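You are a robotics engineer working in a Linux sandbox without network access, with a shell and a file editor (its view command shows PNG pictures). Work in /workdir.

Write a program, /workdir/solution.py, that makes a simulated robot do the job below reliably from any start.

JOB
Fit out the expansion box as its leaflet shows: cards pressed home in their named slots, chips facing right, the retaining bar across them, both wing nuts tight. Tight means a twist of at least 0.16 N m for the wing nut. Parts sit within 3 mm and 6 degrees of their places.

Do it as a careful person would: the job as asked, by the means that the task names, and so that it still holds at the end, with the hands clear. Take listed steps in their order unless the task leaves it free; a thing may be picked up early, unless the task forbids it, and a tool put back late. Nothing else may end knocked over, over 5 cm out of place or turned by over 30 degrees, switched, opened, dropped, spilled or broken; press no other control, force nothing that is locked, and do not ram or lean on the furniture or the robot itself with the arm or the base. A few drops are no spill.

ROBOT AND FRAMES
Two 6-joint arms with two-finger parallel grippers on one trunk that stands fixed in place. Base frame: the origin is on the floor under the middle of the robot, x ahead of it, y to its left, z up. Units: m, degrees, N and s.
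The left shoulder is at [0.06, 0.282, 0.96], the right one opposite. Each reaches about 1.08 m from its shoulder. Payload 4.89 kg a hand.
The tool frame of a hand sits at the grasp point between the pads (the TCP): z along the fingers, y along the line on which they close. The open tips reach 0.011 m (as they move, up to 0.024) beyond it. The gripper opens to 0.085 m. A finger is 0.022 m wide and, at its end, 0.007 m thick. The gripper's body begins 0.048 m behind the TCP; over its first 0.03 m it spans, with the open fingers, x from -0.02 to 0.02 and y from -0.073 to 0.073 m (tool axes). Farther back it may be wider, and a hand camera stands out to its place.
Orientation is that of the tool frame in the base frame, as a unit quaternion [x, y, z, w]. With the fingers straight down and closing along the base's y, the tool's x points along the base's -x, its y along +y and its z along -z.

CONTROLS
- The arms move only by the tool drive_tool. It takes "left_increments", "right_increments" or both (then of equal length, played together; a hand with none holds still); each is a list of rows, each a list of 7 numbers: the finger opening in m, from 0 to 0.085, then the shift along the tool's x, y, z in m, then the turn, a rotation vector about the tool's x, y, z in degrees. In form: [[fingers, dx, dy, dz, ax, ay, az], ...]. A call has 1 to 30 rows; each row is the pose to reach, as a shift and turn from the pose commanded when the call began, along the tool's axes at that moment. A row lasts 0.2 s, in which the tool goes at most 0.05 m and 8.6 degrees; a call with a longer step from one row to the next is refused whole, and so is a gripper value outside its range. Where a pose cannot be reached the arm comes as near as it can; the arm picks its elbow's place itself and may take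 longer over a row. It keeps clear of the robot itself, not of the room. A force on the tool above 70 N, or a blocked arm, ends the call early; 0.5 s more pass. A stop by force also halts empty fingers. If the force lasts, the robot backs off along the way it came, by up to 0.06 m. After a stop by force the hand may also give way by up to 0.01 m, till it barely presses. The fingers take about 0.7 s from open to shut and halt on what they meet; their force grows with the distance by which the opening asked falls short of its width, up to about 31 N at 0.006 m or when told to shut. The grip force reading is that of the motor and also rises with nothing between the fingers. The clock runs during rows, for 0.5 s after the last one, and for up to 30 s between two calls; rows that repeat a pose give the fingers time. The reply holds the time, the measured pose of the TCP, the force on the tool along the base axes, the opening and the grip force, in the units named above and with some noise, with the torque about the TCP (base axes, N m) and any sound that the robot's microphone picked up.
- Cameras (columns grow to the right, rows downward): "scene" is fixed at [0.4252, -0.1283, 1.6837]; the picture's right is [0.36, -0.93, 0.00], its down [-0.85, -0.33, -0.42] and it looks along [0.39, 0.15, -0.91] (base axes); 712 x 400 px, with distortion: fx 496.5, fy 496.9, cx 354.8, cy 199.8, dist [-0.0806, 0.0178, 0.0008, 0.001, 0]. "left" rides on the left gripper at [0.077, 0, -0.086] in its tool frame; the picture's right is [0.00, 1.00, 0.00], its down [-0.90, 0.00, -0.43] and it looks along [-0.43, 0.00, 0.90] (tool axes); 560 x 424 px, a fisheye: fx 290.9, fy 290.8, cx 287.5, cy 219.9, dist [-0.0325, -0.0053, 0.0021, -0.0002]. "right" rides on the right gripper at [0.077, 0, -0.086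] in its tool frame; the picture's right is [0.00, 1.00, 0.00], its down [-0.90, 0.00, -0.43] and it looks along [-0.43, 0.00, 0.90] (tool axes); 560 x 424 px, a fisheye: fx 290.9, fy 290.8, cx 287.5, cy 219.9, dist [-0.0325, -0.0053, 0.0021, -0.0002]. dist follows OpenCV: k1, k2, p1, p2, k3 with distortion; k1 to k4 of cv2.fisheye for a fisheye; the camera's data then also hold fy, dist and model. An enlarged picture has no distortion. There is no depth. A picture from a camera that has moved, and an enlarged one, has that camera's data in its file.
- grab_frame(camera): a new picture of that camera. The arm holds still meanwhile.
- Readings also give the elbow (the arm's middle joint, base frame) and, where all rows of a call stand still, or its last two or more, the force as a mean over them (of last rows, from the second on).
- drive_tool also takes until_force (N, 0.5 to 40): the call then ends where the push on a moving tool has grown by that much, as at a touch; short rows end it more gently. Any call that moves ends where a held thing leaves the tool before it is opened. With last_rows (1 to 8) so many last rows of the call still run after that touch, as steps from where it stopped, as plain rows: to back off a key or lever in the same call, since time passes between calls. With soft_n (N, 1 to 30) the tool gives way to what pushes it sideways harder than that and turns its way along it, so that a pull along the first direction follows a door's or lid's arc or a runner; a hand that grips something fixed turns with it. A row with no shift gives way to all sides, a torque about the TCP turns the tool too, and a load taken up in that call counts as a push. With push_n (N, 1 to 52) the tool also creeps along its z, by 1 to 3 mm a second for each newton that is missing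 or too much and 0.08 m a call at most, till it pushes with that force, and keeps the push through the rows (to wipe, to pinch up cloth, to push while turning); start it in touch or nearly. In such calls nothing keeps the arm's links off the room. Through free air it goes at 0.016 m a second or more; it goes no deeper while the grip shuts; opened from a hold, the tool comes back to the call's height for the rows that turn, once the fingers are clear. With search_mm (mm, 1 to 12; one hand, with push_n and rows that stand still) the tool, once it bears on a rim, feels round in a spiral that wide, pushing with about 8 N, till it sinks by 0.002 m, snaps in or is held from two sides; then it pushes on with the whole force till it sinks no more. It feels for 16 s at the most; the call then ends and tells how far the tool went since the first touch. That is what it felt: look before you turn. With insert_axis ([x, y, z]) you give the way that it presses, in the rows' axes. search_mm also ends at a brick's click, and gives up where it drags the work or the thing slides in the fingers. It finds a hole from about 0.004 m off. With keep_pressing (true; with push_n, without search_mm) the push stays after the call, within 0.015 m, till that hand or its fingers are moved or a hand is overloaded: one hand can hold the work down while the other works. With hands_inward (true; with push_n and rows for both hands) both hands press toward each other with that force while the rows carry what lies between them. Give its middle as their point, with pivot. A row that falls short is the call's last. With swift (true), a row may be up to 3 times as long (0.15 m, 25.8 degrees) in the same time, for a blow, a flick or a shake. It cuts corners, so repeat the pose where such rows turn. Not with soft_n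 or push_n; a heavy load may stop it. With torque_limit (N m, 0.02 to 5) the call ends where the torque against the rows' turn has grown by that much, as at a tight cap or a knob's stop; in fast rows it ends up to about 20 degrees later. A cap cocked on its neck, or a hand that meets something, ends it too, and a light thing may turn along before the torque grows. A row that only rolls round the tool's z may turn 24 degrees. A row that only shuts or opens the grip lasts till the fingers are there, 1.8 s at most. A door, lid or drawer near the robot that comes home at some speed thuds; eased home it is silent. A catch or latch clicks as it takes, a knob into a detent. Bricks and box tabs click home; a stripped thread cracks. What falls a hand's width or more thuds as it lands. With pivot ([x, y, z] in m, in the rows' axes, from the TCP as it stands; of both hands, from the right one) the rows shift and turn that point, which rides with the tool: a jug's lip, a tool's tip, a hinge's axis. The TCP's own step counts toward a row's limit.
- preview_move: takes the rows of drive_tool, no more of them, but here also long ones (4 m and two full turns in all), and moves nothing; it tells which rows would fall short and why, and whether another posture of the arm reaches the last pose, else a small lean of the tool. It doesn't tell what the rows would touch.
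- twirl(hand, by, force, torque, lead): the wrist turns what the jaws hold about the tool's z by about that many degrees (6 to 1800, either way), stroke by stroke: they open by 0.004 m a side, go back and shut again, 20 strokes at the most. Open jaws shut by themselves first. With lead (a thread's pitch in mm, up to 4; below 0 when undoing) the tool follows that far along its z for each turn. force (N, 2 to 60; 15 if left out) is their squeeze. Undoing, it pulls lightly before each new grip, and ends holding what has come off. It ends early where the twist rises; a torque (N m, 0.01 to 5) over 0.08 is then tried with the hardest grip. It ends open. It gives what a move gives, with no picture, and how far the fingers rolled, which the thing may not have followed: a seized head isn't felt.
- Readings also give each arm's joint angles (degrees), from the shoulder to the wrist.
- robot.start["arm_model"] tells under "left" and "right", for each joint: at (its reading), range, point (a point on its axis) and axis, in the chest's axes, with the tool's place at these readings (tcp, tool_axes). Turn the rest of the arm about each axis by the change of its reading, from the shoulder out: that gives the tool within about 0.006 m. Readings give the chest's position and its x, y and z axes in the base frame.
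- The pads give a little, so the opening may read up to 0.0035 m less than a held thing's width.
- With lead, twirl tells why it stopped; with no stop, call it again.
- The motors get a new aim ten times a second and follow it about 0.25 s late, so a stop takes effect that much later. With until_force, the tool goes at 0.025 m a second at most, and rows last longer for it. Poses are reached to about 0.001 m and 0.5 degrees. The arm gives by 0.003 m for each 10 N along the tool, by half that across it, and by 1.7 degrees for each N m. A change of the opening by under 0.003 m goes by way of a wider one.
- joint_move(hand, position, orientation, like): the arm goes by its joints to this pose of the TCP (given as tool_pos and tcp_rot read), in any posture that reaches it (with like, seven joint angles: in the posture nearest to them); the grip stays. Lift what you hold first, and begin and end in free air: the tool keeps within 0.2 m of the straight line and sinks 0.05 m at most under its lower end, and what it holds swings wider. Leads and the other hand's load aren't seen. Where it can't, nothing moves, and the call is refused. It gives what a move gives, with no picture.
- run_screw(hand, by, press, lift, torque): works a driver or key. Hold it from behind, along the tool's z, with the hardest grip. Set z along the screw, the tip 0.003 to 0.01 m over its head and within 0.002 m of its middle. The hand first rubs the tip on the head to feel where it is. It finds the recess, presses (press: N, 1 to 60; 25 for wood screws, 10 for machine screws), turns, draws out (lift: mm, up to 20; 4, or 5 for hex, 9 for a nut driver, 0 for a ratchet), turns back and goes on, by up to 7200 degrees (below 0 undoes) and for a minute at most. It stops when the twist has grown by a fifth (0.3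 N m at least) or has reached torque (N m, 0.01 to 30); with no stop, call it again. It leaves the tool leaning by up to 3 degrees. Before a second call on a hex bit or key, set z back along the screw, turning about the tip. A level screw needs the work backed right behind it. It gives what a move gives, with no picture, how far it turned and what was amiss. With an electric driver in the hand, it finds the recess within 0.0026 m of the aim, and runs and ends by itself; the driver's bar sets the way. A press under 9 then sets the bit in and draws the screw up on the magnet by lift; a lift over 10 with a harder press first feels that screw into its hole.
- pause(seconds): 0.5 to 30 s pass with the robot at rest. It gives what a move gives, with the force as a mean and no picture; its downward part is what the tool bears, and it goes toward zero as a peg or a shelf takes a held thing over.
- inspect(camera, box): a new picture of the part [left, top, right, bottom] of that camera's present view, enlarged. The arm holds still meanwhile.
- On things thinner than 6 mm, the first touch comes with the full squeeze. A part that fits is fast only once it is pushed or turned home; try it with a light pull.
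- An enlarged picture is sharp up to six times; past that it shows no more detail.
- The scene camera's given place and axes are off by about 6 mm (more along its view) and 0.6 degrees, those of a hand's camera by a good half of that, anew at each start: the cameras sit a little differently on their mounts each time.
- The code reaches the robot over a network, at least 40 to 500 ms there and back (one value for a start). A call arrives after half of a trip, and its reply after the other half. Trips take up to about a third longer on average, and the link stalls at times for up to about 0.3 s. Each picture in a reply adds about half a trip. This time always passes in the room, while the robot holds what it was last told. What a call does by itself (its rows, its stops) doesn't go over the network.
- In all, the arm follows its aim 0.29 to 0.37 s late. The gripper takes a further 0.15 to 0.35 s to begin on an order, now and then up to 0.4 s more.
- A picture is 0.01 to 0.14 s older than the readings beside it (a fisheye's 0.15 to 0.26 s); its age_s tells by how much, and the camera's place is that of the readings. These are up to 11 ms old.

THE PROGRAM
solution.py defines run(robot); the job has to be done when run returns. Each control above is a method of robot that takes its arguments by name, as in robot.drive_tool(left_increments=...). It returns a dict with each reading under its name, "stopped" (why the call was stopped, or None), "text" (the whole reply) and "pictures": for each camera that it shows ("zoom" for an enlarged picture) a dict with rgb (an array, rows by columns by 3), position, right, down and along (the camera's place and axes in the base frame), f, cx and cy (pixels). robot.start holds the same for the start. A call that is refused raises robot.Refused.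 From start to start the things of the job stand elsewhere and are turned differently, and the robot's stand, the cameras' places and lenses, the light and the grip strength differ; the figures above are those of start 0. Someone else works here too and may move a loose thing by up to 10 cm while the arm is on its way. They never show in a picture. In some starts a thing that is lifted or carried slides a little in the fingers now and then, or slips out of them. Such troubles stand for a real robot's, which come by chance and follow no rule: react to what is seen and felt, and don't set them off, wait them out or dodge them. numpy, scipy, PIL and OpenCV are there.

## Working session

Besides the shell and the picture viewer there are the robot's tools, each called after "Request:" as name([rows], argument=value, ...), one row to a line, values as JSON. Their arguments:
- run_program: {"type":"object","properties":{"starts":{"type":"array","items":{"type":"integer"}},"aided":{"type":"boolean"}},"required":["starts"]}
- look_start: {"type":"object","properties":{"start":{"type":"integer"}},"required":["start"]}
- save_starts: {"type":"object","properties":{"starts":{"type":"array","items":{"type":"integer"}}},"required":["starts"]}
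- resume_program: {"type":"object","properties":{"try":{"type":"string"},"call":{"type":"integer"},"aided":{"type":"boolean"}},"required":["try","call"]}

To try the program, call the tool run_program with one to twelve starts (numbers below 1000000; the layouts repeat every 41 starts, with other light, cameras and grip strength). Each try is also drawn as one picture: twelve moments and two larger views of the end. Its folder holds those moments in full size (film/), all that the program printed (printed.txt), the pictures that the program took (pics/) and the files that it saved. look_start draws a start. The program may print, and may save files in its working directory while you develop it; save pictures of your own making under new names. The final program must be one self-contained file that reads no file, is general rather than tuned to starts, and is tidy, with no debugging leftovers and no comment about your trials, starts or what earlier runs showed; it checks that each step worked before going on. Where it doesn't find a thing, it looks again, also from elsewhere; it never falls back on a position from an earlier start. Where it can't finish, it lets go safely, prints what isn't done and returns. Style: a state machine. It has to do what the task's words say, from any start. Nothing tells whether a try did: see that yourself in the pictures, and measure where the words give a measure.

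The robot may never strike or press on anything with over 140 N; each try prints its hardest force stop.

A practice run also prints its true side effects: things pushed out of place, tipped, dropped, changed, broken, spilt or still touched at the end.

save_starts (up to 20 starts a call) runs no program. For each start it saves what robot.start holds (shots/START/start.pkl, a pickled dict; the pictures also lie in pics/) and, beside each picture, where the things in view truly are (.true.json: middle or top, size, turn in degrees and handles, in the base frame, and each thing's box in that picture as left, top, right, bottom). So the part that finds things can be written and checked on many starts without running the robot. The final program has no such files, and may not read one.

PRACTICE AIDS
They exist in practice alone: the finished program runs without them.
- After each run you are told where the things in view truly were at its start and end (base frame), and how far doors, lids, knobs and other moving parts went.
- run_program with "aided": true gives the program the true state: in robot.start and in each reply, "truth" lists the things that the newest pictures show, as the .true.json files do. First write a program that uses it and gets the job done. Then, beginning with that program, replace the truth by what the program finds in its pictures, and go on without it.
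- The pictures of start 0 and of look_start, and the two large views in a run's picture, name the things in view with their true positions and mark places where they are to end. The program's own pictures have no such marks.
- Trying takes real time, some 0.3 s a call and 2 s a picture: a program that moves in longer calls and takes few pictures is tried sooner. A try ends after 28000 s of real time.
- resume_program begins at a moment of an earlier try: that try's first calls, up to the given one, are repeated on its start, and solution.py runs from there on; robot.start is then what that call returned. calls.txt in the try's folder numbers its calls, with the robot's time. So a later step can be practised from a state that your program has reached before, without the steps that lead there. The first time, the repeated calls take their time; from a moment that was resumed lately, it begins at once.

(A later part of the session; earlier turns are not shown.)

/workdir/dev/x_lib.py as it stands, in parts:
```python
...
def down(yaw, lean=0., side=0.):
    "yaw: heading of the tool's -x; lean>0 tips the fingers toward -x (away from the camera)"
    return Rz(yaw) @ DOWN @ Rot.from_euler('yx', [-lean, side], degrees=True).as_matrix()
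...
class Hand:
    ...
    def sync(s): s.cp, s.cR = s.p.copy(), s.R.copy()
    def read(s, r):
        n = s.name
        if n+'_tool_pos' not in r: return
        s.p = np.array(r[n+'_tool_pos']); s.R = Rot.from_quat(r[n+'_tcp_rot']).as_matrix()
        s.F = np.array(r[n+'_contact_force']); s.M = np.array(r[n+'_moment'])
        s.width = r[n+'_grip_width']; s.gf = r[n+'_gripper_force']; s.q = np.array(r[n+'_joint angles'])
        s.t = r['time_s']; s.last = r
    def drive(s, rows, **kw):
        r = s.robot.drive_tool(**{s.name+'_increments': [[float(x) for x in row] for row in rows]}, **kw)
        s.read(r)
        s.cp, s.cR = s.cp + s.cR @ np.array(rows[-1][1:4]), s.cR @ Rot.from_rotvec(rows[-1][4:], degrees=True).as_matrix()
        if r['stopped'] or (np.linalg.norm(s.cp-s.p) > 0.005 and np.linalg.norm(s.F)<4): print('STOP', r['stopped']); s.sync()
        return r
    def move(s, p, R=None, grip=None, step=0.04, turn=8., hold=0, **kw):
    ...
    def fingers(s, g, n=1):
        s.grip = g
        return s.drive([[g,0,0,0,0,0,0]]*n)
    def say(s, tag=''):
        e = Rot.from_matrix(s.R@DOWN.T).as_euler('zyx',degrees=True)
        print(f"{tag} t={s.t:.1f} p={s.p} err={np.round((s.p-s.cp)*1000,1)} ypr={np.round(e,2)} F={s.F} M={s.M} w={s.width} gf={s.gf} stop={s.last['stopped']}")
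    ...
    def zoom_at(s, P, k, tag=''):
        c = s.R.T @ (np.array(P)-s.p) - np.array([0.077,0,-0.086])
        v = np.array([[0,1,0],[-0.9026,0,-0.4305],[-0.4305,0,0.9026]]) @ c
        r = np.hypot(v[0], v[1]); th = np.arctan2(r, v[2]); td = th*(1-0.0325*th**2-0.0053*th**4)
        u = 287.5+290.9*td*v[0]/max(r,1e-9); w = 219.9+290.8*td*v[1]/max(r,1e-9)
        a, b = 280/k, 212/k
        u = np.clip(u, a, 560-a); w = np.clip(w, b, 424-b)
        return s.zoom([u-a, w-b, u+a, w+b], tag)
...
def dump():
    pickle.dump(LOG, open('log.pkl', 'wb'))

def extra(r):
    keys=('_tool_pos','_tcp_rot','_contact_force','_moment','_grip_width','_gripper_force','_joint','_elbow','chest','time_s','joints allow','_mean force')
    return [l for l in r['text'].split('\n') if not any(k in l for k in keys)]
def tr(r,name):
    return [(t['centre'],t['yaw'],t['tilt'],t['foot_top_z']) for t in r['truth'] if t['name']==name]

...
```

Request:
resume_program(try="runs/009_start0", call=156, aided=true)

```text
start 0: the program ran to its end; ended at 422 s after 6 calls; force stops 0; side effects: none; picture: runs/010_start0/film.png
truly, at the start (base frame, m): expansion box middle [0.739, 0.086, 0.8], turned -97.0 degrees; retaining bar middle [0.744, 0.257, 0.759], turned 5.0 degrees; memory card middle [0.787, -0.206, 0.788], turned -70.0 degrees; video card middle [0.75, -0.103, 0.788], turned 110.0 degrees; sound card middle [0.799, -0.24, 0.788], turned -70.0 degrees; disk card middle [0.763, -0.139, 0.788], turned -70.0 degrees; printer card middle [0.774, -0.17, 0.788], turned 110.0 degrees; wing nut middle [0.706, 0.346, 0.748], turned -75.0 degrees; wing nut middle [0.763, 0.357, 0.748], turned 61.0 degrees; bar rest middle [0.744, 0.257, 0.747], turned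 -85.0 degrees; card holder middle [0.775, -0.171, 0.752], turned -70.0 degrees
truly, at the end (base frame, m): expansion box middle [0.739, 0.086, 0.8], turned -97.0 degrees; retaining bar middle [0.747, 0.086, 0.849], turned -97.0 degrees; memory card middle [0.756, 0.157, 0.801], turned -97.0 degrees; video card middle [0.752, 0.121, 0.801], turned -97.0 degrees; sound card middle [0.747, 0.085, 0.801], turned -97.0 degrees; disk card middle [0.743, 0.049, 0.801], turned -97.0 degrees; printer card middle [0.739, 0.014, 0.801], turned -97.0 degrees; wing nut middle [0.76, 0.188, 0.861], turned -33.0 degrees; wing nut middle [0.763, 0.357, 0.748], turned 61.0 degrees; bar rest middle [0.744, 0.257, 0.747], turned -85.0 degrees; expansion box leaflet middle [0.937, 0.031, 0.889], turned -90.0 degrees; card holder middle [0.774, -0.171, 0.752], turned -70.0 degrees; microswitch middle [0.533, -0.59, 0.745], turned 70.0 degrees; microswitch middle [0.524, -0.659, 0.745], turned -165.0 degrees; microswitch middle [0.585, -0.651, 0.745], turned 10.0 degrees; stick shaft middle [0.699, -0.655, 0.788], turned -90.0 degrees
start t=392.4 p=[0.7597 0.1884 0.8806] err=[0. 0. 0.] ypr=[-100.14   -0.98    0.08] F=[ 0.  -0.9  0. ] M=[ 0.    0.02 -0.01] w=0.049 gf=0.0 stop=None
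[  7.9  39.    0.   76.7 116.7  90.2 -92.2]
twirl t=407.7 p=[0.7597 0.1884 0.8779] err=[0. 0. 0.] ypr=[-120.76   -0.97    0.15] F=[ 0.3 -0.5 -0.1] M=[0.03 0.01 0.02] w=0.0484 gf=0.1 stop=the twist at the wrist rose to the torque asked for
[   8.    39.2    0.    76.7  116.8   90.3 -112.9]
['fingers rolled: 8.0', 'strokes: 2', 'stopped: the twist at the wrist rose to the torque asked for'] [([0.76, 0.188, 0.861], -32.0, 0, [0.853, 0.87]), ([0.763, 0.357, 0.748], 61.0, 0, [0.74, 0.757])]
[([0.76, 0.188, 0.861], -32.0, 0, [0.853, 0.87]), ([0.763, 0.357, 0.748], 61.0, 0, [0.74, 0.757])]
{'stopped': 'the twist at the wrist rose to the torque asked for', 'time_s': 407.7, 'left_tool_pos': [0.7597, 0.1884, 0.8779], 'left_tcp_rot': [0.869, 0.494, 0.008, 0.003], 'left_contact_force': [0.3, -0.5, -0.1], 'left_mean force': [0.1, 0.06, -0.21], 'left_moment': [0.03, 0.01, 0.02], 'left_grip_width': 0.0484, 'left_gripper_force': 0.1, 'left_joint angles': [8.0, 39.2, 0.0, 76.7, 116.8, 90.3, -112.9], 'left_elbow': [0.3246, 0.3769, 1.2882], 'chest position': [0.0001, -0.0, 0.9599], 'chest axes': [[1.0, 0.0, 0.0], [0.0, 1.0, 0.0], [0.0, 0.0, 1.0]], 'fingers rolled': 8.0, 'strokes': 2}
twirl t=421.3 p=[0.7596 0.1883 0.8781] err=[0. 0. 0.] ypr=[-121.84   -1.07    0.2 ] F=[-0.4  0.2  0.3] M=[-0.02  0.01 -0.03] w=0.0484 gf=0.1 stop=the twist at the wrist rose to the torque asked for
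[   8.    39.1    0.    76.8  116.9   90.3 -113.9]
['fingers rolled: 1.0', 'strokes: 2', 'stopped: the twist at the wrist rose to the torque asked for'] [([0.76, 0.188, 0.861], -33.0, 0, [0.853, 0.87]), ([0.763, 0.357, 0.748], 61.0, 0, [0.74, 0.757])]
[([0.76, 0.188, 0.861], -33.0, 0, [0.853, 0.87]), ([0.763, 0.357, 0.748], 61.0, 0, [0.74, 0.757])]
{'stopped': 'the twist at the wrist rose to the torque asked for', 'time_s': 421.3, 'left_tool_pos': [0.7596, 0.1883, 0.8781], 'left_tcp_rot': [0.874, 0.486, 0.009, 0.003], 'left_contact_force': [-0.4, 0.2, 0.3], 'left_mean force': [0.2, 0.08, 0.01], 'left_moment': [-0.02, 0.01, -0.03], 'left_grip_width': 0.0484, 'left_gripper_force': 0.1, 'left_joint angles': [8.0, 39.1, 0.0, 76.8, 116.9, 90.3, -113.9], 'left_elbow': [0.324, 0.3762, 1.29], 'chest position': [0.0001, -0.0, 0.9599], 'chest axes': [[1.0, 0.0, 0.0], [0.0, 1.0, 0.0], [0.0, 0.0, 1.0]], 'fingers rolled': 1.0, 'strokes': 2}
```

```bash
cd /workdir/dev; cat > e7.py <<'EOF'
def run(robot):
    L, R = Hand(robot,'left'), Hand(robot,'right')
    try:
        r=robot.pause(seconds=0.5); L.read(r); R.read(r); L.sync(); R.sync(); L.grip=L.width
        L.say('start'); print(L.q)
        L.fingers(0); L.say('grip')
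        for k in range(14):
            r=L.drive([[0,0,0,0,0,0,2]]*2)
            ms=[L.M[2]]
            for j in range(3): L.read(robot.pause(seconds=0.5)); ms.append(L.M[2])
            print(k,L.q[-1],np.round(np.mean(ms),3),L.width,L.last['left_mean force'],extra(r),tr(r,'wing nut')[0][1],tr(r,'expansion box')[0][:2])
            if abs(np.mean(ms))>0.5: break
        L.fingers(0.05); L.say('open'); print(tr(L.last,'wing nut'))
    finally: dump()
EOF
cat x_lib.py e7.py > ../solution.py
```

```text
(no output)
```

Request:
resume_program(try="runs/010_start0", call=160, aided=true)

```text
start 0: the program ran to its end; ended at 486 s after 59 calls; force stops 0; side effects: none; picture: runs/011_start0/film.png
truly, at the start (base frame, m): expansion box middle [0.739, 0.086, 0.8], turned -97.0 degrees; retaining bar middle [0.744, 0.257, 0.759], turned 5.0 degrees; memory card middle [0.787, -0.206, 0.788], turned -70.0 degrees; video card middle [0.75, -0.103, 0.788], turned 110.0 degrees; sound card middle [0.799, -0.24, 0.788], turned -70.0 degrees; disk card middle [0.763, -0.139, 0.788], turned -70.0 degrees; printer card middle [0.774, -0.17, 0.788], turned 110.0 degrees; wing nut middle [0.706, 0.346, 0.748], turned -75.0 degrees; wing nut middle [0.763, 0.357, 0.748], turned 61.0 degrees; bar rest middle [0.744, 0.257, 0.747], turned -85.0 degrees; card holder middle [0.775, -0.171, 0.752], turned -70.0 degrees
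truly, at the end (base frame, m): expansion box middle [0.739, 0.086, 0.8], turned -97.0 degrees; retaining bar middle [0.747, 0.086, 0.849], turned -97.0 degrees; memory card middle [0.756, 0.156, 0.801], turned -97.0 degrees; video card middle [0.752, 0.121, 0.801], turned -97.0 degrees; sound card middle [0.747, 0.085, 0.801], turned -97.0 degrees; disk card middle [0.743, 0.049, 0.801], turned -97.0 degrees; printer card middle [0.739, 0.014, 0.801], turned -97.0 degrees; wing nut middle [0.76, 0.188, 0.861], turned -41.0 degrees; wing nut middle [0.763, 0.357, 0.748], turned 61.0 degrees; bar rest middle [0.744, 0.257, 0.747], turned -85.0 degrees; expansion box leaflet middle [0.937, 0.031, 0.889], turned -90.0 degrees; card holder middle [0.774, -0.171, 0.752], turned -70.0 degrees; microswitch middle [0.533, -0.59, 0.745], turned 70.0 degrees; microswitch middle [0.524, -0.659, 0.745], turned -165.0 degrees; microswitch middle [0.585, -0.651, 0.745], turned 10.0 degrees; stick shaft middle [0.699, -0.655, 0.788], turned -90.0 degrees
start t=409.3 p=[0.7598 0.1883 0.8778] err=[0. 0. 0.] ypr=[-120.82   -0.91    0.25] F=[ 0.  -0.9  0. ] M=[ 0.    0.02 -0.01] w=0.0486 gf=0.0 stop=None
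[   8.    39.2    0.    76.7  116.8   90.3 -112.9]
grip t=411.6 p=[0.7598 0.1883 0.8779] err=[0.  0.  0.1] ypr=[-120.76   -0.97    0.15] F=[-1.  -0.3  0.6] M=[-0.01 -0.04  0.03] w=0.0328 gf=31.2 stop=None
0 -114.8 0.112 0.0328 [-0.13, 0.16, 0.04] [] -33.0 ([0.739, 0.086, 0.8], -97.0)
1 -116.9 0.11 0.0328 [0.08, -0.04, 0.24] [] -35.0 ([0.739, 0.086, 0.8], -97.0)
2 -119.0 0.132 0.0328 [0.0, -0.02, 0.38] [] -37.0 ([0.739, 0.086, 0.8], -97.0)
3 -120.9 0.105 0.0328 [0.36, 0.38, 0.2] [] -38.0 ([0.739, 0.086, 0.8], -97.0)
4 -122.8 0.11 0.0328 [0.01, -0.14, 0.29] [] -39.0 ([0.739, 0.086, 0.8], -97.0)
5 -124.9 0.115 0.0328 [0.2, 0.19, 0.15] [] -40.0 ([0.739, 0.086, 0.8], -97.0)
6 -126.8 0.135 0.0328 [0.25, 0.19, 0.25] [] -40.0 ([0.739, 0.086, 0.8], -97.0)
7 -128.7 0.13 0.0328 [-3.03, -0.55, 0.37] [] -41.0 ([0.739, 0.086, 0.8], -97.0)
8 -131.0 0.065 0.0328 [0.12, -0.11, 0.48] [] -41.0 ([0.739, 0.086, 0.8], -97.0)
9 -133.1 0.062 0.0328 [0.3, -0.13, 0.46] [] -42.0 ([0.739, 0.086, 0.8], -97.0)
10 -135.1 0.022 0.0328 [-0.26, 0.08, -0.37] [] -42.0 ([0.739, 0.086, 0.8], -97.0)
11 -137.2 -0.002 0.0328 [-0.17, -0.08, -0.45] [] -42.0 ([0.739, 0.086, 0.8], -97.0)
12 -139.3 -0.002 0.0324 [0.18, 0.1, -0.04] [] -42.0 ([0.739, 0.086, 0.8], -97.0)
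13 -141.1 -0.018 0.0322 [0.03, -0.04, -0.19] [] -42.0 ([0.739, 0.086, 0.8], -97.0)
open t=485.5 p=[0.7605 0.1888 0.8781] err=[0.7 0.5 0.3] ypr=[-148.9    -1.06    0.06] F=[ 0.7  0.7 -0.5] M=[-0.02  0.    0.  ] w=0.0497 gf=0.0 stop=None
[([0.76, 0.188, 0.861], -41.0, 0, [0.853, 0.87]), ([0.763, 0.357, 0.748], 61.0, 0, [0.74, 0.757])]
```

View /workdir/view/a.png

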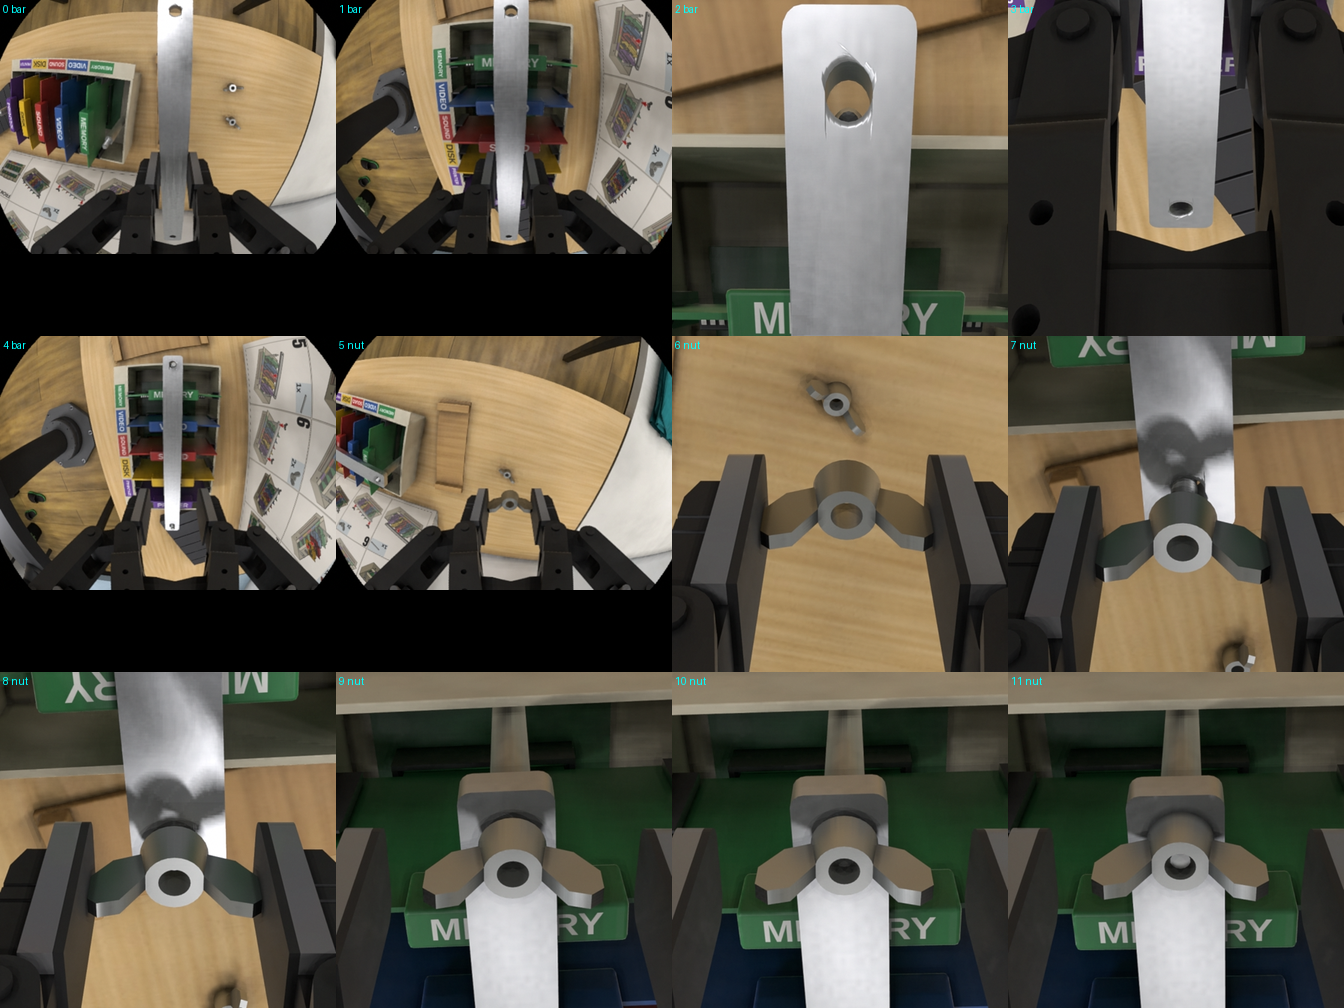

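```bash
cd /workdir/dev; tail -3 ../runs/011_start0/calls.txt; cat > e8.py <<'EOF'
def run(robot):
    L, R = Hand(robot,'left'), Hand(robot,'right')
    try:
        r=robot.pause(seconds=0.5); L.read(r); R.read(r); L.sync(); R.sync(); L.grip=L.width
        L.say('start'); print(L.q, tr(r,'wing nut'))
        y=tr(r,'wing nut')[0][1]
        S=np.array([0.7598,0.1883,0.880])
        L.move(S+[0,0,.03]); L.move(S+[0,0,.03],down(y),grip=0.02); L.move(S,hold=2); L.say('at'); L.zoom_at(L.p-[0,0,.02],4,'nut')
        L.fingers(0); L.say('grip')
        for k in range(30):
            r=L.drive([[0,0,0,0,0,0,4]]*2)
            ms=[L.M[2]]
            for j in range(2): L.read(robot.pause(seconds=0.5)); ms.append(L.M[2])
            print(k,L.q[-1],np.round(ms,3),L.width,L.last['left_mean force'],extra(r),tr(r,'wing nut')[0][1],tr(r,'expansion box')[0][:2])
            if abs(np.mean(ms))>0.45: break
        L.zoom_at(L.p-[0,0,.02],4,'nut')
        L.fingers(0.02); L.say('open'); print(tr(L.last,'wing nut'))
    finally: dump()
EOF
cat x_lib.py e8.py > ../solution.py
```

```text
217 481.7 s pause
218 483.1 s pause
219 485.5 s drive_tool
```

Request:
resume_program(try="runs/010_start0", call=160, aided=true)

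```text
start 0: the program ran to its end; ended at 478 s after 53 calls; force stops 0; side effects: none; picture: runs/012_start0/film.png
truly, at the start (base frame, m): expansion box middle [0.739, 0.086, 0.8], turned -97.0 degrees; retaining bar middle [0.744, 0.257, 0.759], turned 5.0 degrees; memory card middle [0.787, -0.206, 0.788], turned -70.0 degrees; video card middle [0.75, -0.103, 0.788], turned 110.0 degrees; sound card middle [0.799, -0.24, 0.788], turned -70.0 degrees; disk card middle [0.763, -0.139, 0.788], turned -70.0 degrees; printer card middle [0.774, -0.17, 0.788], turned 110.0 degrees; wing nut middle [0.706, 0.346, 0.748], turned -75.0 degrees; wing nut middle [0.763, 0.357, 0.748], turned 61.0 degrees; bar rest middle [0.744, 0.257, 0.747], turned -85.0 degrees; card holder middle [0.775, -0.171, 0.752], turned -70.0 degrees
truly, at the end (base frame, m): expansion box middle [0.739, 0.086, 0.8], turned -97.0 degrees; retaining bar middle [0.747, 0.086, 0.849], turned -97.0 degrees; memory card middle [0.756, 0.156, 0.801], turned -97.0 degrees; video card middle [0.752, 0.121, 0.801], turned -97.0 degrees; sound card middle [0.747, 0.085, 0.801], turned -97.0 degrees; disk card middle [0.743, 0.049, 0.801], turned -97.0 degrees; printer card middle [0.739, 0.014, 0.801], turned -97.0 degrees; wing nut middle [0.76, 0.188, 0.861], turned -68.0 degrees; wing nut middle [0.763, 0.357, 0.748], turned 61.0 degrees; bar rest middle [0.744, 0.257, 0.747], turned -85.0 degrees; expansion box leaflet middle [0.937, 0.031, 0.889], turned -90.0 degrees; card holder middle [0.774, -0.171, 0.752], turned -70.0 degrees; microswitch middle [0.533, -0.59, 0.745], turned 70.0 degrees; microswitch middle [0.524, -0.659, 0.745], turned -165.0 degrees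; microswitch middle [0.585, -0.651, 0.745], turned 10.0 degrees; stick shaft middle [0.699, -0.655, 0.788], turned -90.0 degrees
start t=409.3 p=[0.7598 0.1883 0.8778] err=[0. 0. 0.] ypr=[-120.82   -0.91    0.25] F=[ 0.  -0.9  0. ] M=[ 0.    0.02 -0.01] w=0.0486 gf=0.0 stop=None
[   8.    39.2    0.    76.7  116.8   90.3 -112.9] [([0.76, 0.188, 0.861], -32.0, 0, [0.853, 0.87]), ([0.763, 0.357, 0.748], 61.0, 0, [0.74, 0.757])]
at t=415.2 p=[0.7609 0.1883 0.8793] err=[ 1.1  0.  -0.7] ypr=[-32.05  -0.11  -0.03] F=[ 0.5  0.9 -0.1] M=[0.04 0.01 0.  ] w=0.0197 gf=0.1 stop=None
grip t=417.2 p=[0.7606 0.1878 0.8794] err=[ 0.8 -0.5 -0.6] ypr=[-32.05  -0.11  -0.03] F=[-1.9 -1.4 -0.8] M=[-0.05  0.03  0.  ] w=0.0131 gf=31.0 stop=None
0 -28.3 [ 0.07  0.04 -0.01] 0.0131 [-0.1, -0.57, -0.16] [] -32.0 ([0.739, 0.086, 0.8], -97.0)
1 -32.3 [ 0.04 -0.05 -0.02] 0.0131 [-0.34, 0.16, 0.05] [] -32.0 ([0.739, 0.086, 0.8], -97.0)
2 -36.2 [-0.01 -0.05 -0.01] 0.0129 [0.06, -0.1, 0.23] [] -32.0 ([0.739, 0.086, 0.8], -97.0)
3 -40.7 [-0.02 -0.07 -0.01] 0.0124 [0.46, -2.82, 0.18] [] -32.0 ([0.739, 0.086, 0.8], -97.0)
4 -44.5 [0.08 0.02 0.02] 0.0124 [-2.6, -2.04, 0.63] [] -32.0 ([0.739, 0.086, 0.8], -97.0)
5 -48.3 [0.12 0.12 0.1 ] 0.0124 [-0.67, -0.04, -0.47] [] -34.0 ([0.739, 0.086, 0.8], -97.0)
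6 -52.2 [0.24 0.1  0.1 ] 0.0124 [-0.39, 0.0, -2.96] [] -38.0 ([0.739, 0.086, 0.8], -97.0)
7 -56.4 [0.26 0.18 0.16] 0.0124 [1.05, -3.18, -3.46] [] -42.0 ([0.739, 0.086, 0.8], -97.0)
8 -60.1 [0.33 0.18 0.18] 0.0124 [-0.74, 0.12, -3.18] [] -45.0 ([0.739, 0.086, 0.8], -97.0)
9 -63.9 [0.36 0.22 0.23] 0.0124 [-0.58, -0.32, -2.97] [] -49.0 ([0.739, 0.086, 0.8], -97.0)
10 -68.0 [0.49 0.26 0.26] 0.0124 [-0.66, -0.03, -2.82] [] -52.0 ([0.739, 0.086, 0.8], -97.0)
11 -71.8 [0.37 0.32 0.25] 0.0126 [-0.33, -0.24, -2.81] [] -56.0 ([0.739, 0.086, 0.8], -97.0)
12 -75.6 [0.48 0.42 0.26] 0.0127 [-0.22, -0.14, -2.91] [] -60.0 ([0.739, 0.086, 0.8], -97.0)
13 -79.8 [0.56 0.42 0.34] 0.0127 [-0.15, -0.13, -2.93] [] -64.0 ([0.739, 0.086, 0.8], -97.0)
14 -83.6 [0.56 0.43 0.43] 0.0127 [0.18, -0.03, -2.91] [] -67.0 ([0.739, 0.086, 0.8], -97.0)
open t=477.6 p=[0.7606 0.1882 0.8797] err=[ 0.8 -0.1 -0.3] ypr=[-92.11   0.    -0.16] F=[-0.3 -0.7  0.2] M=[ 0.   -0.02  0.02] w=0.0199 gf=0.0 stop=None
[([0.76, 0.188, 0.861], -68.0, 0, [0.853, 0.87]), ([0.763, 0.357, 0.748], 61.0, 0, [0.74, 0.757])]
```

```bash
cd /workdir/dev; cat > e9.py <<'EOF'
def pull(L,tag):
    c=L.cp.copy()
    r=L.move(c+[0,0,.003],step=.0015,hold=3); print('  pull',tag,L.last['left_mean force'],round(L.p[2]-c[2],4),extra(r),tr(r,'wing nut')[0])
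    f=L.last['left_mean force'][2]
    L.move(c,step=.0015,hold=1)
    return f
def run(robot):
    L, R = Hand(robot,'left'), Hand(robot,'right')
    try:
        r=robot.pause(seconds=0.5); L.read(r); R.read(r); L.sync(); R.sync(); L.grip=0
        L.say('start'); print(L.q, tr(r,'wing nut'))
        S=L.cp.copy()
        for off in (0.004,0.003,0.002,0.001,0):
            L.move(S+[0,0,.004],down(80)); L.move(S+[off,0,0],hold=1)
            r=L.move(L.cp-[0,0,0.010],step=.002,until_force=3); L.say(f'down {off}'); print(tr(r,'wing nut')[0])
            r=L.move(L.cp-[0,0,.0015],hold=3); print(L.last['left_mean force'],extra(r),tr(r,'wing nut')[0])
            if pull(L,'0')<-2.5: break
            y=80; done=False
            for d in (30,30,60,90):
                y-=d; r=L.move(L.cp,down(y),hold=3); print(' turn',80-y,L.last['left_mean force'],L.M,extra(r),tr(r,'wing nut')[0])
                if pull(L,80-y)<-2.5: done=True; break
            if done: break
            L.move(L.cp+[0,0,.008]); L.move(L.cp,down(-25))
        L.zoom_at(L.p-[0,0,.02],4,'nut')
    finally: dump()
EOF
cat x_lib.py e9.py > ../solution.py
```

```text
(no output)
```

Request:
resume_program(try="runs/009_start0", call=148, aided=true)

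```text
start 0: the program ran to its end; ended at 385 s after 71 calls; force stops 0; side effects: xb nut0 is still touched; picture: runs/013_start0/film.png
truly, at the start (base frame, m): expansion box middle [0.739, 0.086, 0.8], turned -97.0 degrees; retaining bar middle [0.744, 0.257, 0.759], turned 5.0 degrees; memory card middle [0.787, -0.206, 0.788], turned -70.0 degrees; video card middle [0.75, -0.103, 0.788], turned 110.0 degrees; sound card middle [0.799, -0.24, 0.788], turned -70.0 degrees; disk card middle [0.763, -0.139, 0.788], turned -70.0 degrees; printer card middle [0.774, -0.17, 0.788], turned 110.0 degrees; wing nut middle [0.706, 0.346, 0.748], turned -75.0 degrees; wing nut middle [0.763, 0.357, 0.748], turned 61.0 degrees; bar rest middle [0.744, 0.257, 0.747], turned -85.0 degrees; card holder middle [0.775, -0.171, 0.752], turned -70.0 degrees
truly, at the end (base frame, m): expansion box middle [0.74, 0.086, 0.8], turned -97.0 degrees; retaining bar middle [0.747, 0.086, 0.849], turned -97.0 degrees; memory card middle [0.757, 0.156, 0.801], turned -97.0 degrees; video card middle [0.753, 0.12, 0.801], turned -97.0 degrees; sound card middle [0.748, 0.085, 0.801], turned -97.0 degrees; disk card middle [0.743, 0.049, 0.801], turned -97.0 degrees; printer card middle [0.739, 0.013, 0.801], turned -97.0 degrees; wing nut middle [0.761, 0.188, 0.867], turned -39.0 degrees; wing nut middle [0.763, 0.357, 0.748], turned 61.0 degrees; bar rest middle [0.744, 0.257, 0.747], turned -85.0 degrees; expansion box leaflet middle [0.937, 0.031, 0.889], turned -90.0 degrees; card holder middle [0.774, -0.171, 0.752], turned -70.0 degrees; microswitch middle [0.533, -0.59, 0.745], turned 70.0 degrees; microswitch middle [0.524, -0.659, 0.745],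 turned -165.0 degrees; microswitch middle [0.585, -0.651, 0.745], turned 10.0 degrees; stick shaft middle [0.699, -0.655, 0.788], turned -90.0 degrees
1, 0.01, 2.93] [-0.01  0.04  0.  ] [] ([0.762, 0.186, 0.868], 140.0, 0, [0.859, 0.877])
  pull 210 [-0.07, 0.14, 0.12] 0.0036 [] ([0.762, 0.186, 0.87], 140.0, 0, [0.861, 0.878])
STOP stopped in row 5 (left hand): the force on the tool changed by as much as was asked; the commanded pose now lies on the row's line, as far along as the tool got
down 0.002 t=329.2 p=[0.7628 0.1874 0.8852] err=[0. 0. 0.] ypr=[79.86  0.09 -0.07] F=[0.4 0.2 1. ] M=[ 0.   -0.02  0.  ] w=0.033 gf=31.1 stop=stopped in row 5 (left hand): the force on the tool changed by as much as was asked; the commanded pose now lies on the row's line, as far along as the tool got
([0.763, 0.188, 0.868], -10.0, 1, [0.859, 0.877])
[-1.12, 0.32, 3.67] [] ([0.763, 0.188, 0.868], -10.0, 1, [0.859, 0.877])
  pull 0 [0.02, 0.13, 0.07] 0.0034 [] ([0.763, 0.188, 0.87], -10.0, 1, [0.861, 0.879])
 turn 30 [-0.24, -0.42, 4.5] [-0.05  0.04 -0.02] [] ([0.764, 0.188, 0.868], -40.0, 1, [0.859, 0.877])
  pull 30 [-0.18, -0.01, 0.11] 0.0035 [] ([0.764, 0.188, 0.87], -40.0, 1, [0.861, 0.879])
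 turn 60 [0.05, -0.27, 2.55] [0.02 0.02 0.02] [] ([0.763, 0.188, 0.868], -70.0, 1, [0.859, 0.877])
  pull 60 [0.13, 0.03, -0.16] 0.0026 [] ([0.763, 0.188, 0.869], -70.0, 1, [0.86, 0.878])
 turn 120 [-0.05, -0.01, 2.92] [-0.03  0.01 -0.01] [] ([0.764, 0.187, 0.868], -130.0, 0, [0.859, 0.877])
  pull 120 [-0.13, -0.25, -0.16] 0.0035 [] ([0.763, 0.187, 0.87], -130.0, 0, [0.861, 0.878])
 turn 210 [-0.7, 2.31, 1.52] [-0.01 -0.02  0.05] [] ([0.761, 0.188, 0.867], 141.0, 0, [0.859, 0.876])
  pull 210 [-0.2, 0.95, -0.93] 0.0031 [] ([0.761, 0.187, 0.869], 141.0, 0, [0.861, 0.878])
STOP stopped in row 4 (left hand): the force on the tool changed by as much as was asked; the commanded pose now lies on the row's line, as far along as the tool got
down 0.001 t=372.6 p=[0.7609 0.1871 0.8847] err=[0. 0. 0.] ypr=[80.02 -0.19  0.31] F=[-0.1 -0.8 -2.9] M=[0.06 0.01 0.05] w=0.033 gf=31.0 stop=stopped in row 4 (left hand): the force on the tool changed by as much as was asked; the commanded pose now lies on the row's line, as far along as the tool got
([0.761, 0.188, 0.867], -9.0, 0, [0.859, 0.876])
[-0.43, -0.02, 2.09] [] ([0.761, 0.188, 0.867], -9.0, 0, [0.859, 0.876])
  pull 0 [0.2, -0.23, -0.8] 0.0043 [] ([0.761, 0.188, 0.87], -9.0, 0, [0.862, 0.879])
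 turn 30 [-2.56, -0.38, 1.25] [-0.05  0.02  0.04] [] ([0.761, 0.188, 0.867], -39.0, 0, [0.858, 0.876])
  pull 30 [-2.51, -1.19, -2.97] 0.0015 [] ([0.761, 0.188, 0.867], -39.0, 0, [0.859, 0.876])
```

```bash
cd /workdir; cut -c1-200 runs/013_start0/printed.txt | grep -v STOP | head -32; cat dev/geo.py; cat dev/g2.py; cat dev/g7.py; cat dev/lay.py
```

```text
start t=237.6 p=[0.7604 0.1876 0.8888] err=[0. 0. 0.] ypr=[79.77 -0.07 -0.09] F=[ 0.  -0.9 -0.1] M=[ 0.    0.02 -0.01] w=0.033 gf=30.7 stop=None
[  7.9  38.9   0.   75.1 114.2  89.9  87.7] [([0.761, 0.189, 0.871], -10.0, 0, [0.863, 0.88]), ([0.763, 0.357, 0.748], 61.0, 0, [0.74, 0.757])]
down 0.004 t=241.7 p=[0.7647 0.1882 0.8852] err=[0. 0. 0.] ypr=[79.77 -0.07 -0.09] F=[-0.2 -0.1  1.2] M=[ 0.05  0.02 -0.03] w=0.033 gf=30.9 stop=stopped in row 5 (left hand): the force on the tool cha
([0.765, 0.189, 0.868], -10.0, 0, [0.859, 0.876])
[0.8, 0.48, 2.4] [] ([0.764, 0.189, 0.868], -10.0, 0, [0.859, 0.876])
  pull 0 [0.1, -0.15, -0.23] 0.0036 [] ([0.764, 0.189, 0.87], -10.0, 0, [0.861, 0.878])
 turn 30 [0.13, -1.05, 4.7] [-0.03  0.01 -0.02] [] ([0.764, 0.189, 0.868], -39.0, 1, [0.859, 0.877])
  pull 30 [0.05, 0.1, -0.06] 0.0035 [] ([0.764, 0.189, 0.87], -39.0, 1, [0.861, 0.879])
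 turn 60 [0.38, 0.01, 2.92] [0.03 0.01 0.01] [] ([0.765, 0.189, 0.868], -70.0, 1, [0.859, 0.877])
  pull 60 [-0.07, 0.24, 0.01] 0.0037 [] ([0.765, 0.189, 0.87], -69.0, 1, [0.861, 0.879])
 turn 120 [-0.14, -0.27, 4.22] [-0.02  0.02  0.01] [] ([0.765, 0.187, 0.868], -130.0, 0, [0.859, 0.877])
  pull 120 [0.03, 0.11, -0.17] 0.0036 [] ([0.765, 0.187, 0.87], -130.0, 1, [0.861, 0.879])
 turn 210 [0.03, -0.24, 2.97] [-0.01  0.02  0.01] [] ([0.763, 0.188, 0.868], 140.0, 0, [0.859, 0.876])
  pull 210 [0.19, -0.24, -0.05] 0.0033 [] ([0.763, 0.188, 0.87], 141.0, 0, [0.861, 0.878])
down 0.003 t=285.3 p=[0.7624 0.1878 0.8851] err=[0. 0. 0.] ypr=[80.34  0.07  0.09] F=[-0.6  0.3  0.5] M=[0.03 0.01 0.  ] w=0.033 gf=31.2 stop=stopped in row 4 (left hand): the force on the tool change
([0.762, 0.189, 0.868], -10.0, 1, [0.859, 0.877])
[-0.14, -0.03, 2.28] [] ([0.762, 0.189, 0.868], -10.0, 1, [0.859, 0.877])
  pull 0 [-0.2, -0.18, -0.03] 0.0025 [] ([0.762, 0.189, 0.869], -10.0, 1, [0.86, 0.878])
 turn 30 [-0.12, -0.28, 2.64] [ 0.   -0.01  0.  ] [] ([0.763, 0.188, 0.868], -40.0, 1, [0.859, 0.877])
  pull 30 [0.24, 0.24, -0.32] 0.003 [] ([0.763, 0.189, 0.869], -40.0, 1, [0.861, 0.878])
 turn 60 [0.12, 0.23, 2.78] [-0.01  0.05 -0.01] [] ([0.764, 0.188, 0.868], -70.0, 0, [0.859, 0.876])
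  pull 60 [0.02, -0.01, 0.03] 0.0035 [] ([0.764, 0.189, 0.87], -70.0, 0, [0.861, 0.879])
 turn 120 [0.1, -0.25, 2.86] [ 0.03  0.03 -0.03] [] ([0.764, 0.187, 0.868], -130.0, 1, [0.859, 0.877])
  pull 120 [0.01, 0.01, -0.11] 0.0037 [] ([0.763, 0.187, 0.87], -130.0, 1, [0.861, 0.879])
 turn 210 [-0.1, 0.01, 2.93] [-0.01  0.04  0.  ] [] ([0.762, 0.186, 0.868], 140.0, 0, [0.859, 0.877])
  pull 210 [-0.07, 0.14, 0.12] 0.0036 [] ([0.762, 0.186, 0.87], 140.0, 0, [0.861, 0.878])
down 0.002 t=329.2 p=[0.7628 0.1874 0.8852] err=[0. 0. 0.] ypr=[79.86  0.09 -0.07] F=[0.4 0.2 1. ] M=[ 0.   -0.02  0.  ] w=0.033 gf=31.1 stop=stopped in row 5 (left hand): the force on the tool change
([0.763, 0.188, 0.868], -10.0, 1, [0.859, 0.877])
[-1.12, 0.32, 3.67] [] ([0.763, 0.188, 0.868], -10.0, 1, [0.859, 0.877])
  pull 0 [0.02, 0.13, 0.07] 0.0034 [] ([0.763, 0.188, 0.87], -10.0, 1, [0.861, 0.879])
 turn 30 [-0.24, -0.42, 4.5] [-0.05  0.04 -0.02] [] ([0.764, 0.188, 0.868], -40.0, 1, [0.859, 0.877])
  pull 30 [-0.18, -0.01, 0.11] 0.0035 [] ([0.764, 0.188, 0.87], -40.0, 1, [0.861, 0.879])
import numpy as np, cv2, pickle
from scipy.spatial.transform import Rotation as Rot
from scipy.optimize import least_squares
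from PIL import Image, ImageDraw
np.set_printoptions(precision=4, suppress=True, linewidth=160)
def Rz(a): return Rot.from_euler('z', a, degrees=True).as_matrix()
MA=np.array([[0,1,0],[-0.9026,0,-0.4305],[-0.4305,0,0.9026]]); MP=np.array([0.077,0,-0.087])
class V:
    def __init__(s,e):
        p=e['pic']; s.e=e; s.p=p; s.img=p['rgb'].astype(np.float32)
        A=np.array([p['right'],p['down'],p['along']]); u,_,vt=np.linalg.svd(A); s.A0=u@vt
        s.c0=np.array(p['position'])
        s.set(np.zeros(6))
    def set(s,m):
        s.A=Rot.from_rotvec(m[:3]).as_matrix()@s.A0; s.c=s.c0+s.A0.T@m[3:]
    def proj(s,P):
        q=(np.asarray(P)-s.c)@s.A.T; p=s.p
        x=q[...,:2]/q[...,2:]
        if p.get('model')=='fisheye':
            r=np.linalg.norm(q[...,:2],axis=-1,keepdims=True); t=np.arctan2(r,q[...,2:]); k=p['dist']
            x=q[...,:2]/np.maximum(r,1e-9)*t*(1+k[0]*t**2+k[1]*t**4+k[2]*t**6+k[3]*t**8)
        return x*[p['f'],p.get('fy',p['f'])]+[p['cx']-.5,p['cy']-.5]
    def ray(s,uv):
        p=s.p; uv=np.asarray(uv,float); x=(uv-[p['cx']-.5,p['cy']-.5])/p['f']
        return np.concatenate([x,np.ones_like(x[...,:1])],-1)@s.A
    def on(s,uv,z):
        d=s.ray(uv); return s.c+d*((z-s.c[2])/d[...,2:])
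    def rect(s,o,ex,ey,xr,yr,res):
        X,Y=np.meshgrid(np.arange(xr[0],xr[1],res),np.arange(yr[1],yr[0],-res))
        uv=s.proj(o+X[...,None]*ex+Y[...,None]*ey).astype(np.float32)
        return cv2.remap(s.img,uv[...,0],uv[...,1],cv2.INTER_CUBIC)
def grid(im,xr,yr,res,step=0.01):
    im=Image.fromarray(np.clip(im,0,255).astype(np.uint8)); d=ImageDraw.Draw(im)
    for x in np.arange(np.ceil(xr[0]/step),xr[1]/step)*step:
        u=(x-xr[0])/res; d.line([u,0,u,8],fill='cyan'); d.text((u+1,8),f'{x*1000:.0f}',fill='cyan')
        for y in np.arange(np.ceil(yr[0]/step),yr[1]/step)*step:
            w=(yr[1]-y)/res; d.point([(u,w),(u+1,w),(u-1,w),(u,w+1),(u,w-1)],fill='magenta')
    for y in np.arange(np.ceil(yr[0]/step),yr[1]/step)*step:
        w=(yr[1]-y)/res; d.line([0,w,8,w],fill='cyan'); d.text((10,w-5),f'{y*1000:.0f}',fill='cyan')
    return im
def stack(ims,cols,out):
    w=max(i.width for i in ims);h=max(i.height for i in ims)
    m=Image.new('RGB',(w*cols,h*((len(ims)+cols-1)//cols)))
    for k,i in enumerate(ims): m.paste(i,((k%cols)*w,(k//cols)*h))
    m.save(out)
def seg(a,b,out,w,step=0.003,trim=0.001):
    "samples along a-b; out: 3d direction across the edge; w: rgb change met when going that way"
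    a,b=np.array(a,float),np.array(b,float); l=np.linalg.norm(b-a); t=(b-a)/l
    return a,b,t,np.array(out,float),np.array(w,float)/np.linalg.norm(w)
def rectangle(x0,x1,y0,y1,z,w,n=(6,3),sides='fblr'):
    E=[]
    if 'f' in sides: E.append(((x0,y0,z),(x1,y0,z),(0,-1,0),w,n[0]))
    if 'b' in sides: E.append(((x0,y1,z),(x1,y1,z),(0,1,0),w,n[0]))
    if 'l' in sides: E.append(((x0,y0,z),(x0,y1,z),(-1,0,0),w,n[1]))
    if 'r' in sides: E.append(((x1,y0,z),(x1,y1,z),(1,0,0),w,n[1]))
    return E
def samples(E):
    P,T,O,W,I=[],[],[],[],[]
    for i,(a,b,o,w,n) in enumerate(E):
        a,b=np.array(a,float),np.array(b,float); s=(np.arange(n)+1)/(n+1)
        P.append(a+s[:,None]*(b-a)); T+= [(b-a)/np.linalg.norm(b-a)]*n; O+=[o]*n; W+=[np.array(w)/np.linalg.norm(w)]*n; I+=[i]*n
    return np.concatenate(P),np.array(T),np.array(O,float),np.array(W),np.array(I)
def search(v,P,T,O,W,rng,minstr=4):
    uv=v.proj(P); t=v.proj(P+T*1e-4)-uv; t/=np.linalg.norm(t,axis=1,keepdims=True)
    n=np.stack([t[:,1],-t[:,0]],1); o=v.proj(P+O*1e-4)-uv; n*=np.sign((n*o).sum(1))[:,None]
    s=np.arange(-rng-2,rng+2.01,0.5); prof=0
    for k in (-2,-1,0,1,2):
        g=(uv[:,None]+s[None,:,None]*n[:,None]+k*t[:,None]).astype(np.float32)
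        prof=prof+cv2.remap(v.img,g[...,0],g[...,1],cv2.INTER_LINEAR,borderMode=cv2.BORDER_REPLICATE)/5
    f=(prof*W[:,None]).sum(-1); g=(f[:,4:]-f[:,:-4])/2; s=s[2:-2]
    g=(g[:,2:]+2*g[:,1:-1]+g[:,:-2])/4; s=s[1:-1]
    pk=(g[:,1:-1]>=g[:,2:])&(g[:,1:-1]>g[:,:-2])
    sc=np.where(pk,g[:,1:-1]*np.exp(-0.5*(s[1:-1]/rng)**2),0); j=sc.argmax(1)+1; r=np.arange(len(P))
    a,b,c=g[r,j-1],g[r,j],g[r,j+1]; d=s[j]+0.25*(a-c)/np.minimum(a-2*b+c,-1e-6)
    H,Wd=v.img.shape[:2]
    ok=(sc.max(1)>minstr)&(uv[:,0]>4)&(uv[:,0]<Wd-5)&(uv[:,1]>4)&(uv[:,1]<H-5)
    return ok,uv+d[:,None]*n,n

def world(P,b): return np.asarray(P)@Rz(b[2]).T+[b[0],b[1],0.74]
def crop(v,P,half,size=300,lines=()):
    uv=v.proj(P); k=size/(2*half*v.p['f']/((P-v.c)@v.A[2]))
    M=np.array([[k,0,size/2-k*uv[0]],[0,k,size/2-k*uv[1]]])
    im=np.clip(cv2.warpAffine(v.img,M,(size,size),flags=cv2.INTER_CUBIC),0,255).astype(np.uint8)
    for l in lines:
        q=v.proj(np.array(l))@M[:,:2].T+M[:,2]
        cv2.polylines(im,[np.round(q*16).astype(np.int32)],False,(255,0,255),1,cv2.LINE_AA,4)
    return Image.fromarray(im)
def circ(c,r,n=33):
    a=np.linspace(0,2*np.pi,n); return np.array(c)+r*np.c_[np.cos(a),np.sin(a),0*a]
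def ring(c,r,w,n=16):
    E=[]
    for a in np.arange(n)*2*np.pi/n:
        o=np.array([np.cos(a),np.sin(a),0]); t=np.array([-o[1],o[0],0])*1e-4; p=np.array(c)+r*o
        E.append((p-t,p+t,o,w,1))
    return E
def uncrop(v,P,half,size,px):
    uv=v.proj(P); k=size/(2*half*v.p['f']/((P-v.c)@v.A[2]))
    return (np.array(px)-size/2)/k+uv
def tri(vs,uvs,x0):
    s=least_squares(lambda x:np.concatenate([v.proj(x)-u for v,u in zip(vs,uvs)]),x0,x_scale=.001)
    return s.x,np.round(s.fun,1)
def local(P,b): return (np.asarray(P)-[b[0],b[1],0.74])@Rz(b[2])
from geo import *
L=pickle.load(open('../runs/005_start0/log.pkl','rb'))
views=[V(e) for e in L if e['tag'] in('box','half')]
G=dict(zr=0.052,zl=0.052,lw=0.0165,ly0=-0.080,ly1=-0.066,pitch=0.036,hx=0.115,hy=0.0635,ix=0.1125,iy=0.061,fy=-0.0815,px=0.091,py0=-0.042,py1=0.042,zp=0.006,cz=0.018,cx=0.002,cy0=-0.032,cy1=0.032)
COL=[(60,130,80),(55,95,165),(175,65,65),(200,165,60),(105,60,145)]; CREAM=np.array([195,188,170])
def model(g):
    E=[]
    for i,c in enumerate(COL):
        x=(i-2)*g['pitch']; E+=rectangle(x-g['lw'],x+g['lw'],g['ly0'],g['ly1'],g['zl'],CREAM-c,(8,4))
    E+=rectangle(-g['ix'],g['ix'],-g['iy'],g['iy'],g['zr'],(1,1,1),(30,20))
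    E+=rectangle(-g['hx'],g['hx'],-g['hy'],g['hy'],g['zr'],(0,-.5,-1),(30,20),'blr')
    E+=rectangle(-g['hx'],g['hx'],g['fy'],g['hy'],g['zl'],(0,-.5,-1),(30,20),'f')
    E+=rectangle(-g['px'],g['px'],g['py0'],g['py1'],g['zp'],(1,0,.5),(20,10),'blr')
    return E
def world(P,b): return P@Rz(b[2]).T+[b[0],b[1],0.74]
b=np.array([0.739,0.086,-97.]); b[:2]+=Rz(-97)[:2,1]*0.009
m=np.zeros(6)
for it,(rng,free) in enumerate([(0.006,[]),(0.004,[]),(0.003,['zr','zl']),(0.002,1),(0.0012,1),(0.001,1),(0.001,1)]):
    if free==1: free=['zr','zl','lw','ly0','ly1','hx','hy','ix','iy','fy','px','py1','zp']
    P,T,O,W,I=samples(model(G)); R=Rz(b[2]); obs=[]
    for v in views:
        v.set(m); ok,q,n=search(v,world(P,b),T@R.T,O@R.T,W,max(2,rng*v.p['f']/0.25))
        if it<2: ok&=I<20
        obs.append((ok,q,n))
    def res(x):
        g=dict(G); g.update(zip(free,x[9:])); Pw=world(samples(model(g))[0],x[:3]); r=[]
        for v,(ok,q,n) in zip(views,obs):
            v.set(x[3:9]); r.append(((v.proj(Pw[ok])-q[ok])*n[ok]).sum(1))
        return np.concatenate(r+[x[3:6]/0.005,x[6:9]/0.003])
    x=np.r_[b,m,[G[k] for k in free]]
    s=least_squares(res,x,loss='cauchy',f_scale=[3,2,1,.7,.5,.4,.4][it],x_scale=np.r_[.001,.001,.3,[.003]*3,[.001]*(3+len(free))])
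    b,m=s.x[:3],s.x[3:9]; G.update(zip(free,s.x[9:]))
    print(it,b,np.degrees(m[:3]),m[3:]*1000,len(s.fun),np.median(abs(s.fun)))
print({k:round(x*1000,2) for k,x in G.items()})
k=0
for v,(ok,q,n) in zip(views,obs):
    r=s.fun[k:k+ok.sum()];k+=ok.sum(); print(v.e['tag'],ok.sum(),round(np.median(abs(r)),2),end=' | ')
pickle.dump((b,m,G),open('cal0.pkl','wb'))
print()
Pw=world(samples(model(G))[0],b)
for v,(ok,q,n) in zip(views,obs):
    v.set(m); r=((v.proj(Pw[ok])-q[ok])*n[ok]).sum(1)
    uv=v.proj(Pw[ok])-280
    s=least_squares(lambda x:r+n[ok]@x[:2]+x[2]*(uv*n[ok]).sum(1)/100,np.zeros(3),loss='cauchy',f_scale=.3)
    print(v.e['tag'],round(v.p['f']),v.e['p'],s.x,round(np.median(abs(s.fun)),2))
from geo import *
b,mR,G=pickle.load(open('cal0.pkl','rb')); mR[5]+=0.0010*0.9; mR[4]-=0.001*0.43
L=pickle.load(open('../runs/006_start0/log.pkl','rb'))
for k in ('zr','zl','zp'): G[k]-=0.001
src=open('g2.py').read(); exec(src[src.index('COL='):src.index('def world')])
def calib(views,b,m):
    P,T,O,W,I=samples(model(G))
    for it,rng in enumerate([.006,.004,.002,.001,.001]):
        R=Rz(b[2]); obs=[]
        for v in views:
            v.set(m); obs.append(search(v,world(P,b),T@R.T,O@R.T,W,max(2,rng*v.p['f']/0.25)))
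        def res(x):
            r=[]
            for v,(ok,q,n) in zip(views,obs):
                v.set(x[3:9]); r.append(((v.proj(world(P[ok],x))-q[ok])*n[ok]).sum(1))
            return np.concatenate(r+[x[3:6]/0.005,x[6:9]/0.003])
        s=least_squares(res,np.r_[b,m],loss='cauchy',f_scale=[3,2,1,.5,.4][it],x_scale=np.r_[.001,.001,.3,[.003]*3,[.001]*3]); b,m=s.x[:3],s.x[3:]
    print(b,np.degrees(m[:3]),m[3:]*1000,np.median(abs(s.fun))); return b,m
_,mR=calib([V(e) for e in pickle.load(open('../runs/005_start0/log.pkl','rb')) if e['tag']=='box'],b,mR)
_,mL=calib([V(e) for e in L if e['tag']=='box'],b,np.zeros(6))
pickle.dump((b,mL,mR,G),open('cal1.pkl','wb'))
vs=[V(e) for e in L]
for v in vs:
    if v.e['hand']!='scene': v.set(mL if v.e['hand']=='left' else mR)
def T(cl,x0):
    x,r=tri([vs[i] for i in cl],[(np.array(c)-[420*(k%4),420*(k//4)]+.5)/.75-.5 for k,c in [(order.index(i),c) for i,c in cl.items()]],x0); return x,r
order=[5,6,12,13,14,15,17,18,19,20,21,23]
n0=np.array([.706,.346,.75])
c,r=T({13:(1479,222),14:(220,634),15:(634,633),17:(1057,636)},n0); print('hub top',c,r)
for nm,cl in dict(wtop1={13:(1375,223),14:(113,684)},wtop2={13:(1586,223),14:(327,684)},wend1={13:(1352,223),14:(92,650)},hubedge={13:(1438,222),14:(178,634)},hole={13:(1456,222),14:(196,634)}).items():
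    x,r=T(cl,n0); print(nm,(x-c)*1000,np.hypot(*(x-c)[:2])*1000,r)
x,r=T({6:(630,207),12:(1042,218)},n0); print('barhole',x,r)
h1=vs[5].on(np.array([222,228])/.75,x[2]); print(h1,np.linalg.norm(h1-x),np.linalg.norm(vs[6].on(np.array([613-420,207])/.75,x[2])-vs[6].on(np.array([648-420,207])/.75,x[2])))
c0=np.array([.775,-.171,.83]); R=Rz(-70)
o,r=T({19:(326,1048),21:(1165,1052),23:(1459,1169)},c0); print('printer text',o,r)
for nm,cl in dict(h1={19:(326,968),21:(1165,984)},h2={19:(326,1128),21:(1165,1121)},b1={19:(326,885),21:(1165,905)},b2={19:(325,1202),21:(1165,1162)},
  s1={19:(101,884),21:(915,903),23:(1647,944)},s2={19:(109,1202),21:(971,1160),23:(1268,944)},slow={19:(159,908),21:(978,840)}).items():
    x,r=T(cl,c0); print(nm,(x-o)@R*1000,r)
ims=[]
for i,o,sg in [(23,[0.799,-0.24,0.788],1),(25,[0.75,-0.103,0.788],-1)]:
    xr=(-.06,.06);yr=(-.047,.047)
    ims.append(grid(vs[i].rect(np.array(o)+sg*R[:,0]*0.0,sg*R[:,1],np.array([0,0,1.]),xr,yr,0.0002),xr,yr,0.0002))
stack(ims,2,'../view/a.png')
import json,pickle,numpy as np,os
def layout(s):
    th={}
    for c in ['scene','left','right']:
        for t in json.load(open(f'/workdir/shots/{s}/pics/000_{c}.true.json'))['things']:
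            th[(t['name'],tuple(t['centre']))]=t
    T={}
    for k,t in sorted(th.items()): T.setdefault(t['name'],[]).append(t)
    b=T['expansion box'][0]; a=np.radians(b['yaw']); b['origin']=np.array(b['centre'][:2])+0.0085*np.array([-np.sin(a),np.cos(a)])
    return T
def start(s): return pickle.load(open(f'/workdir/shots/{s}/start.pkl','rb'))
```

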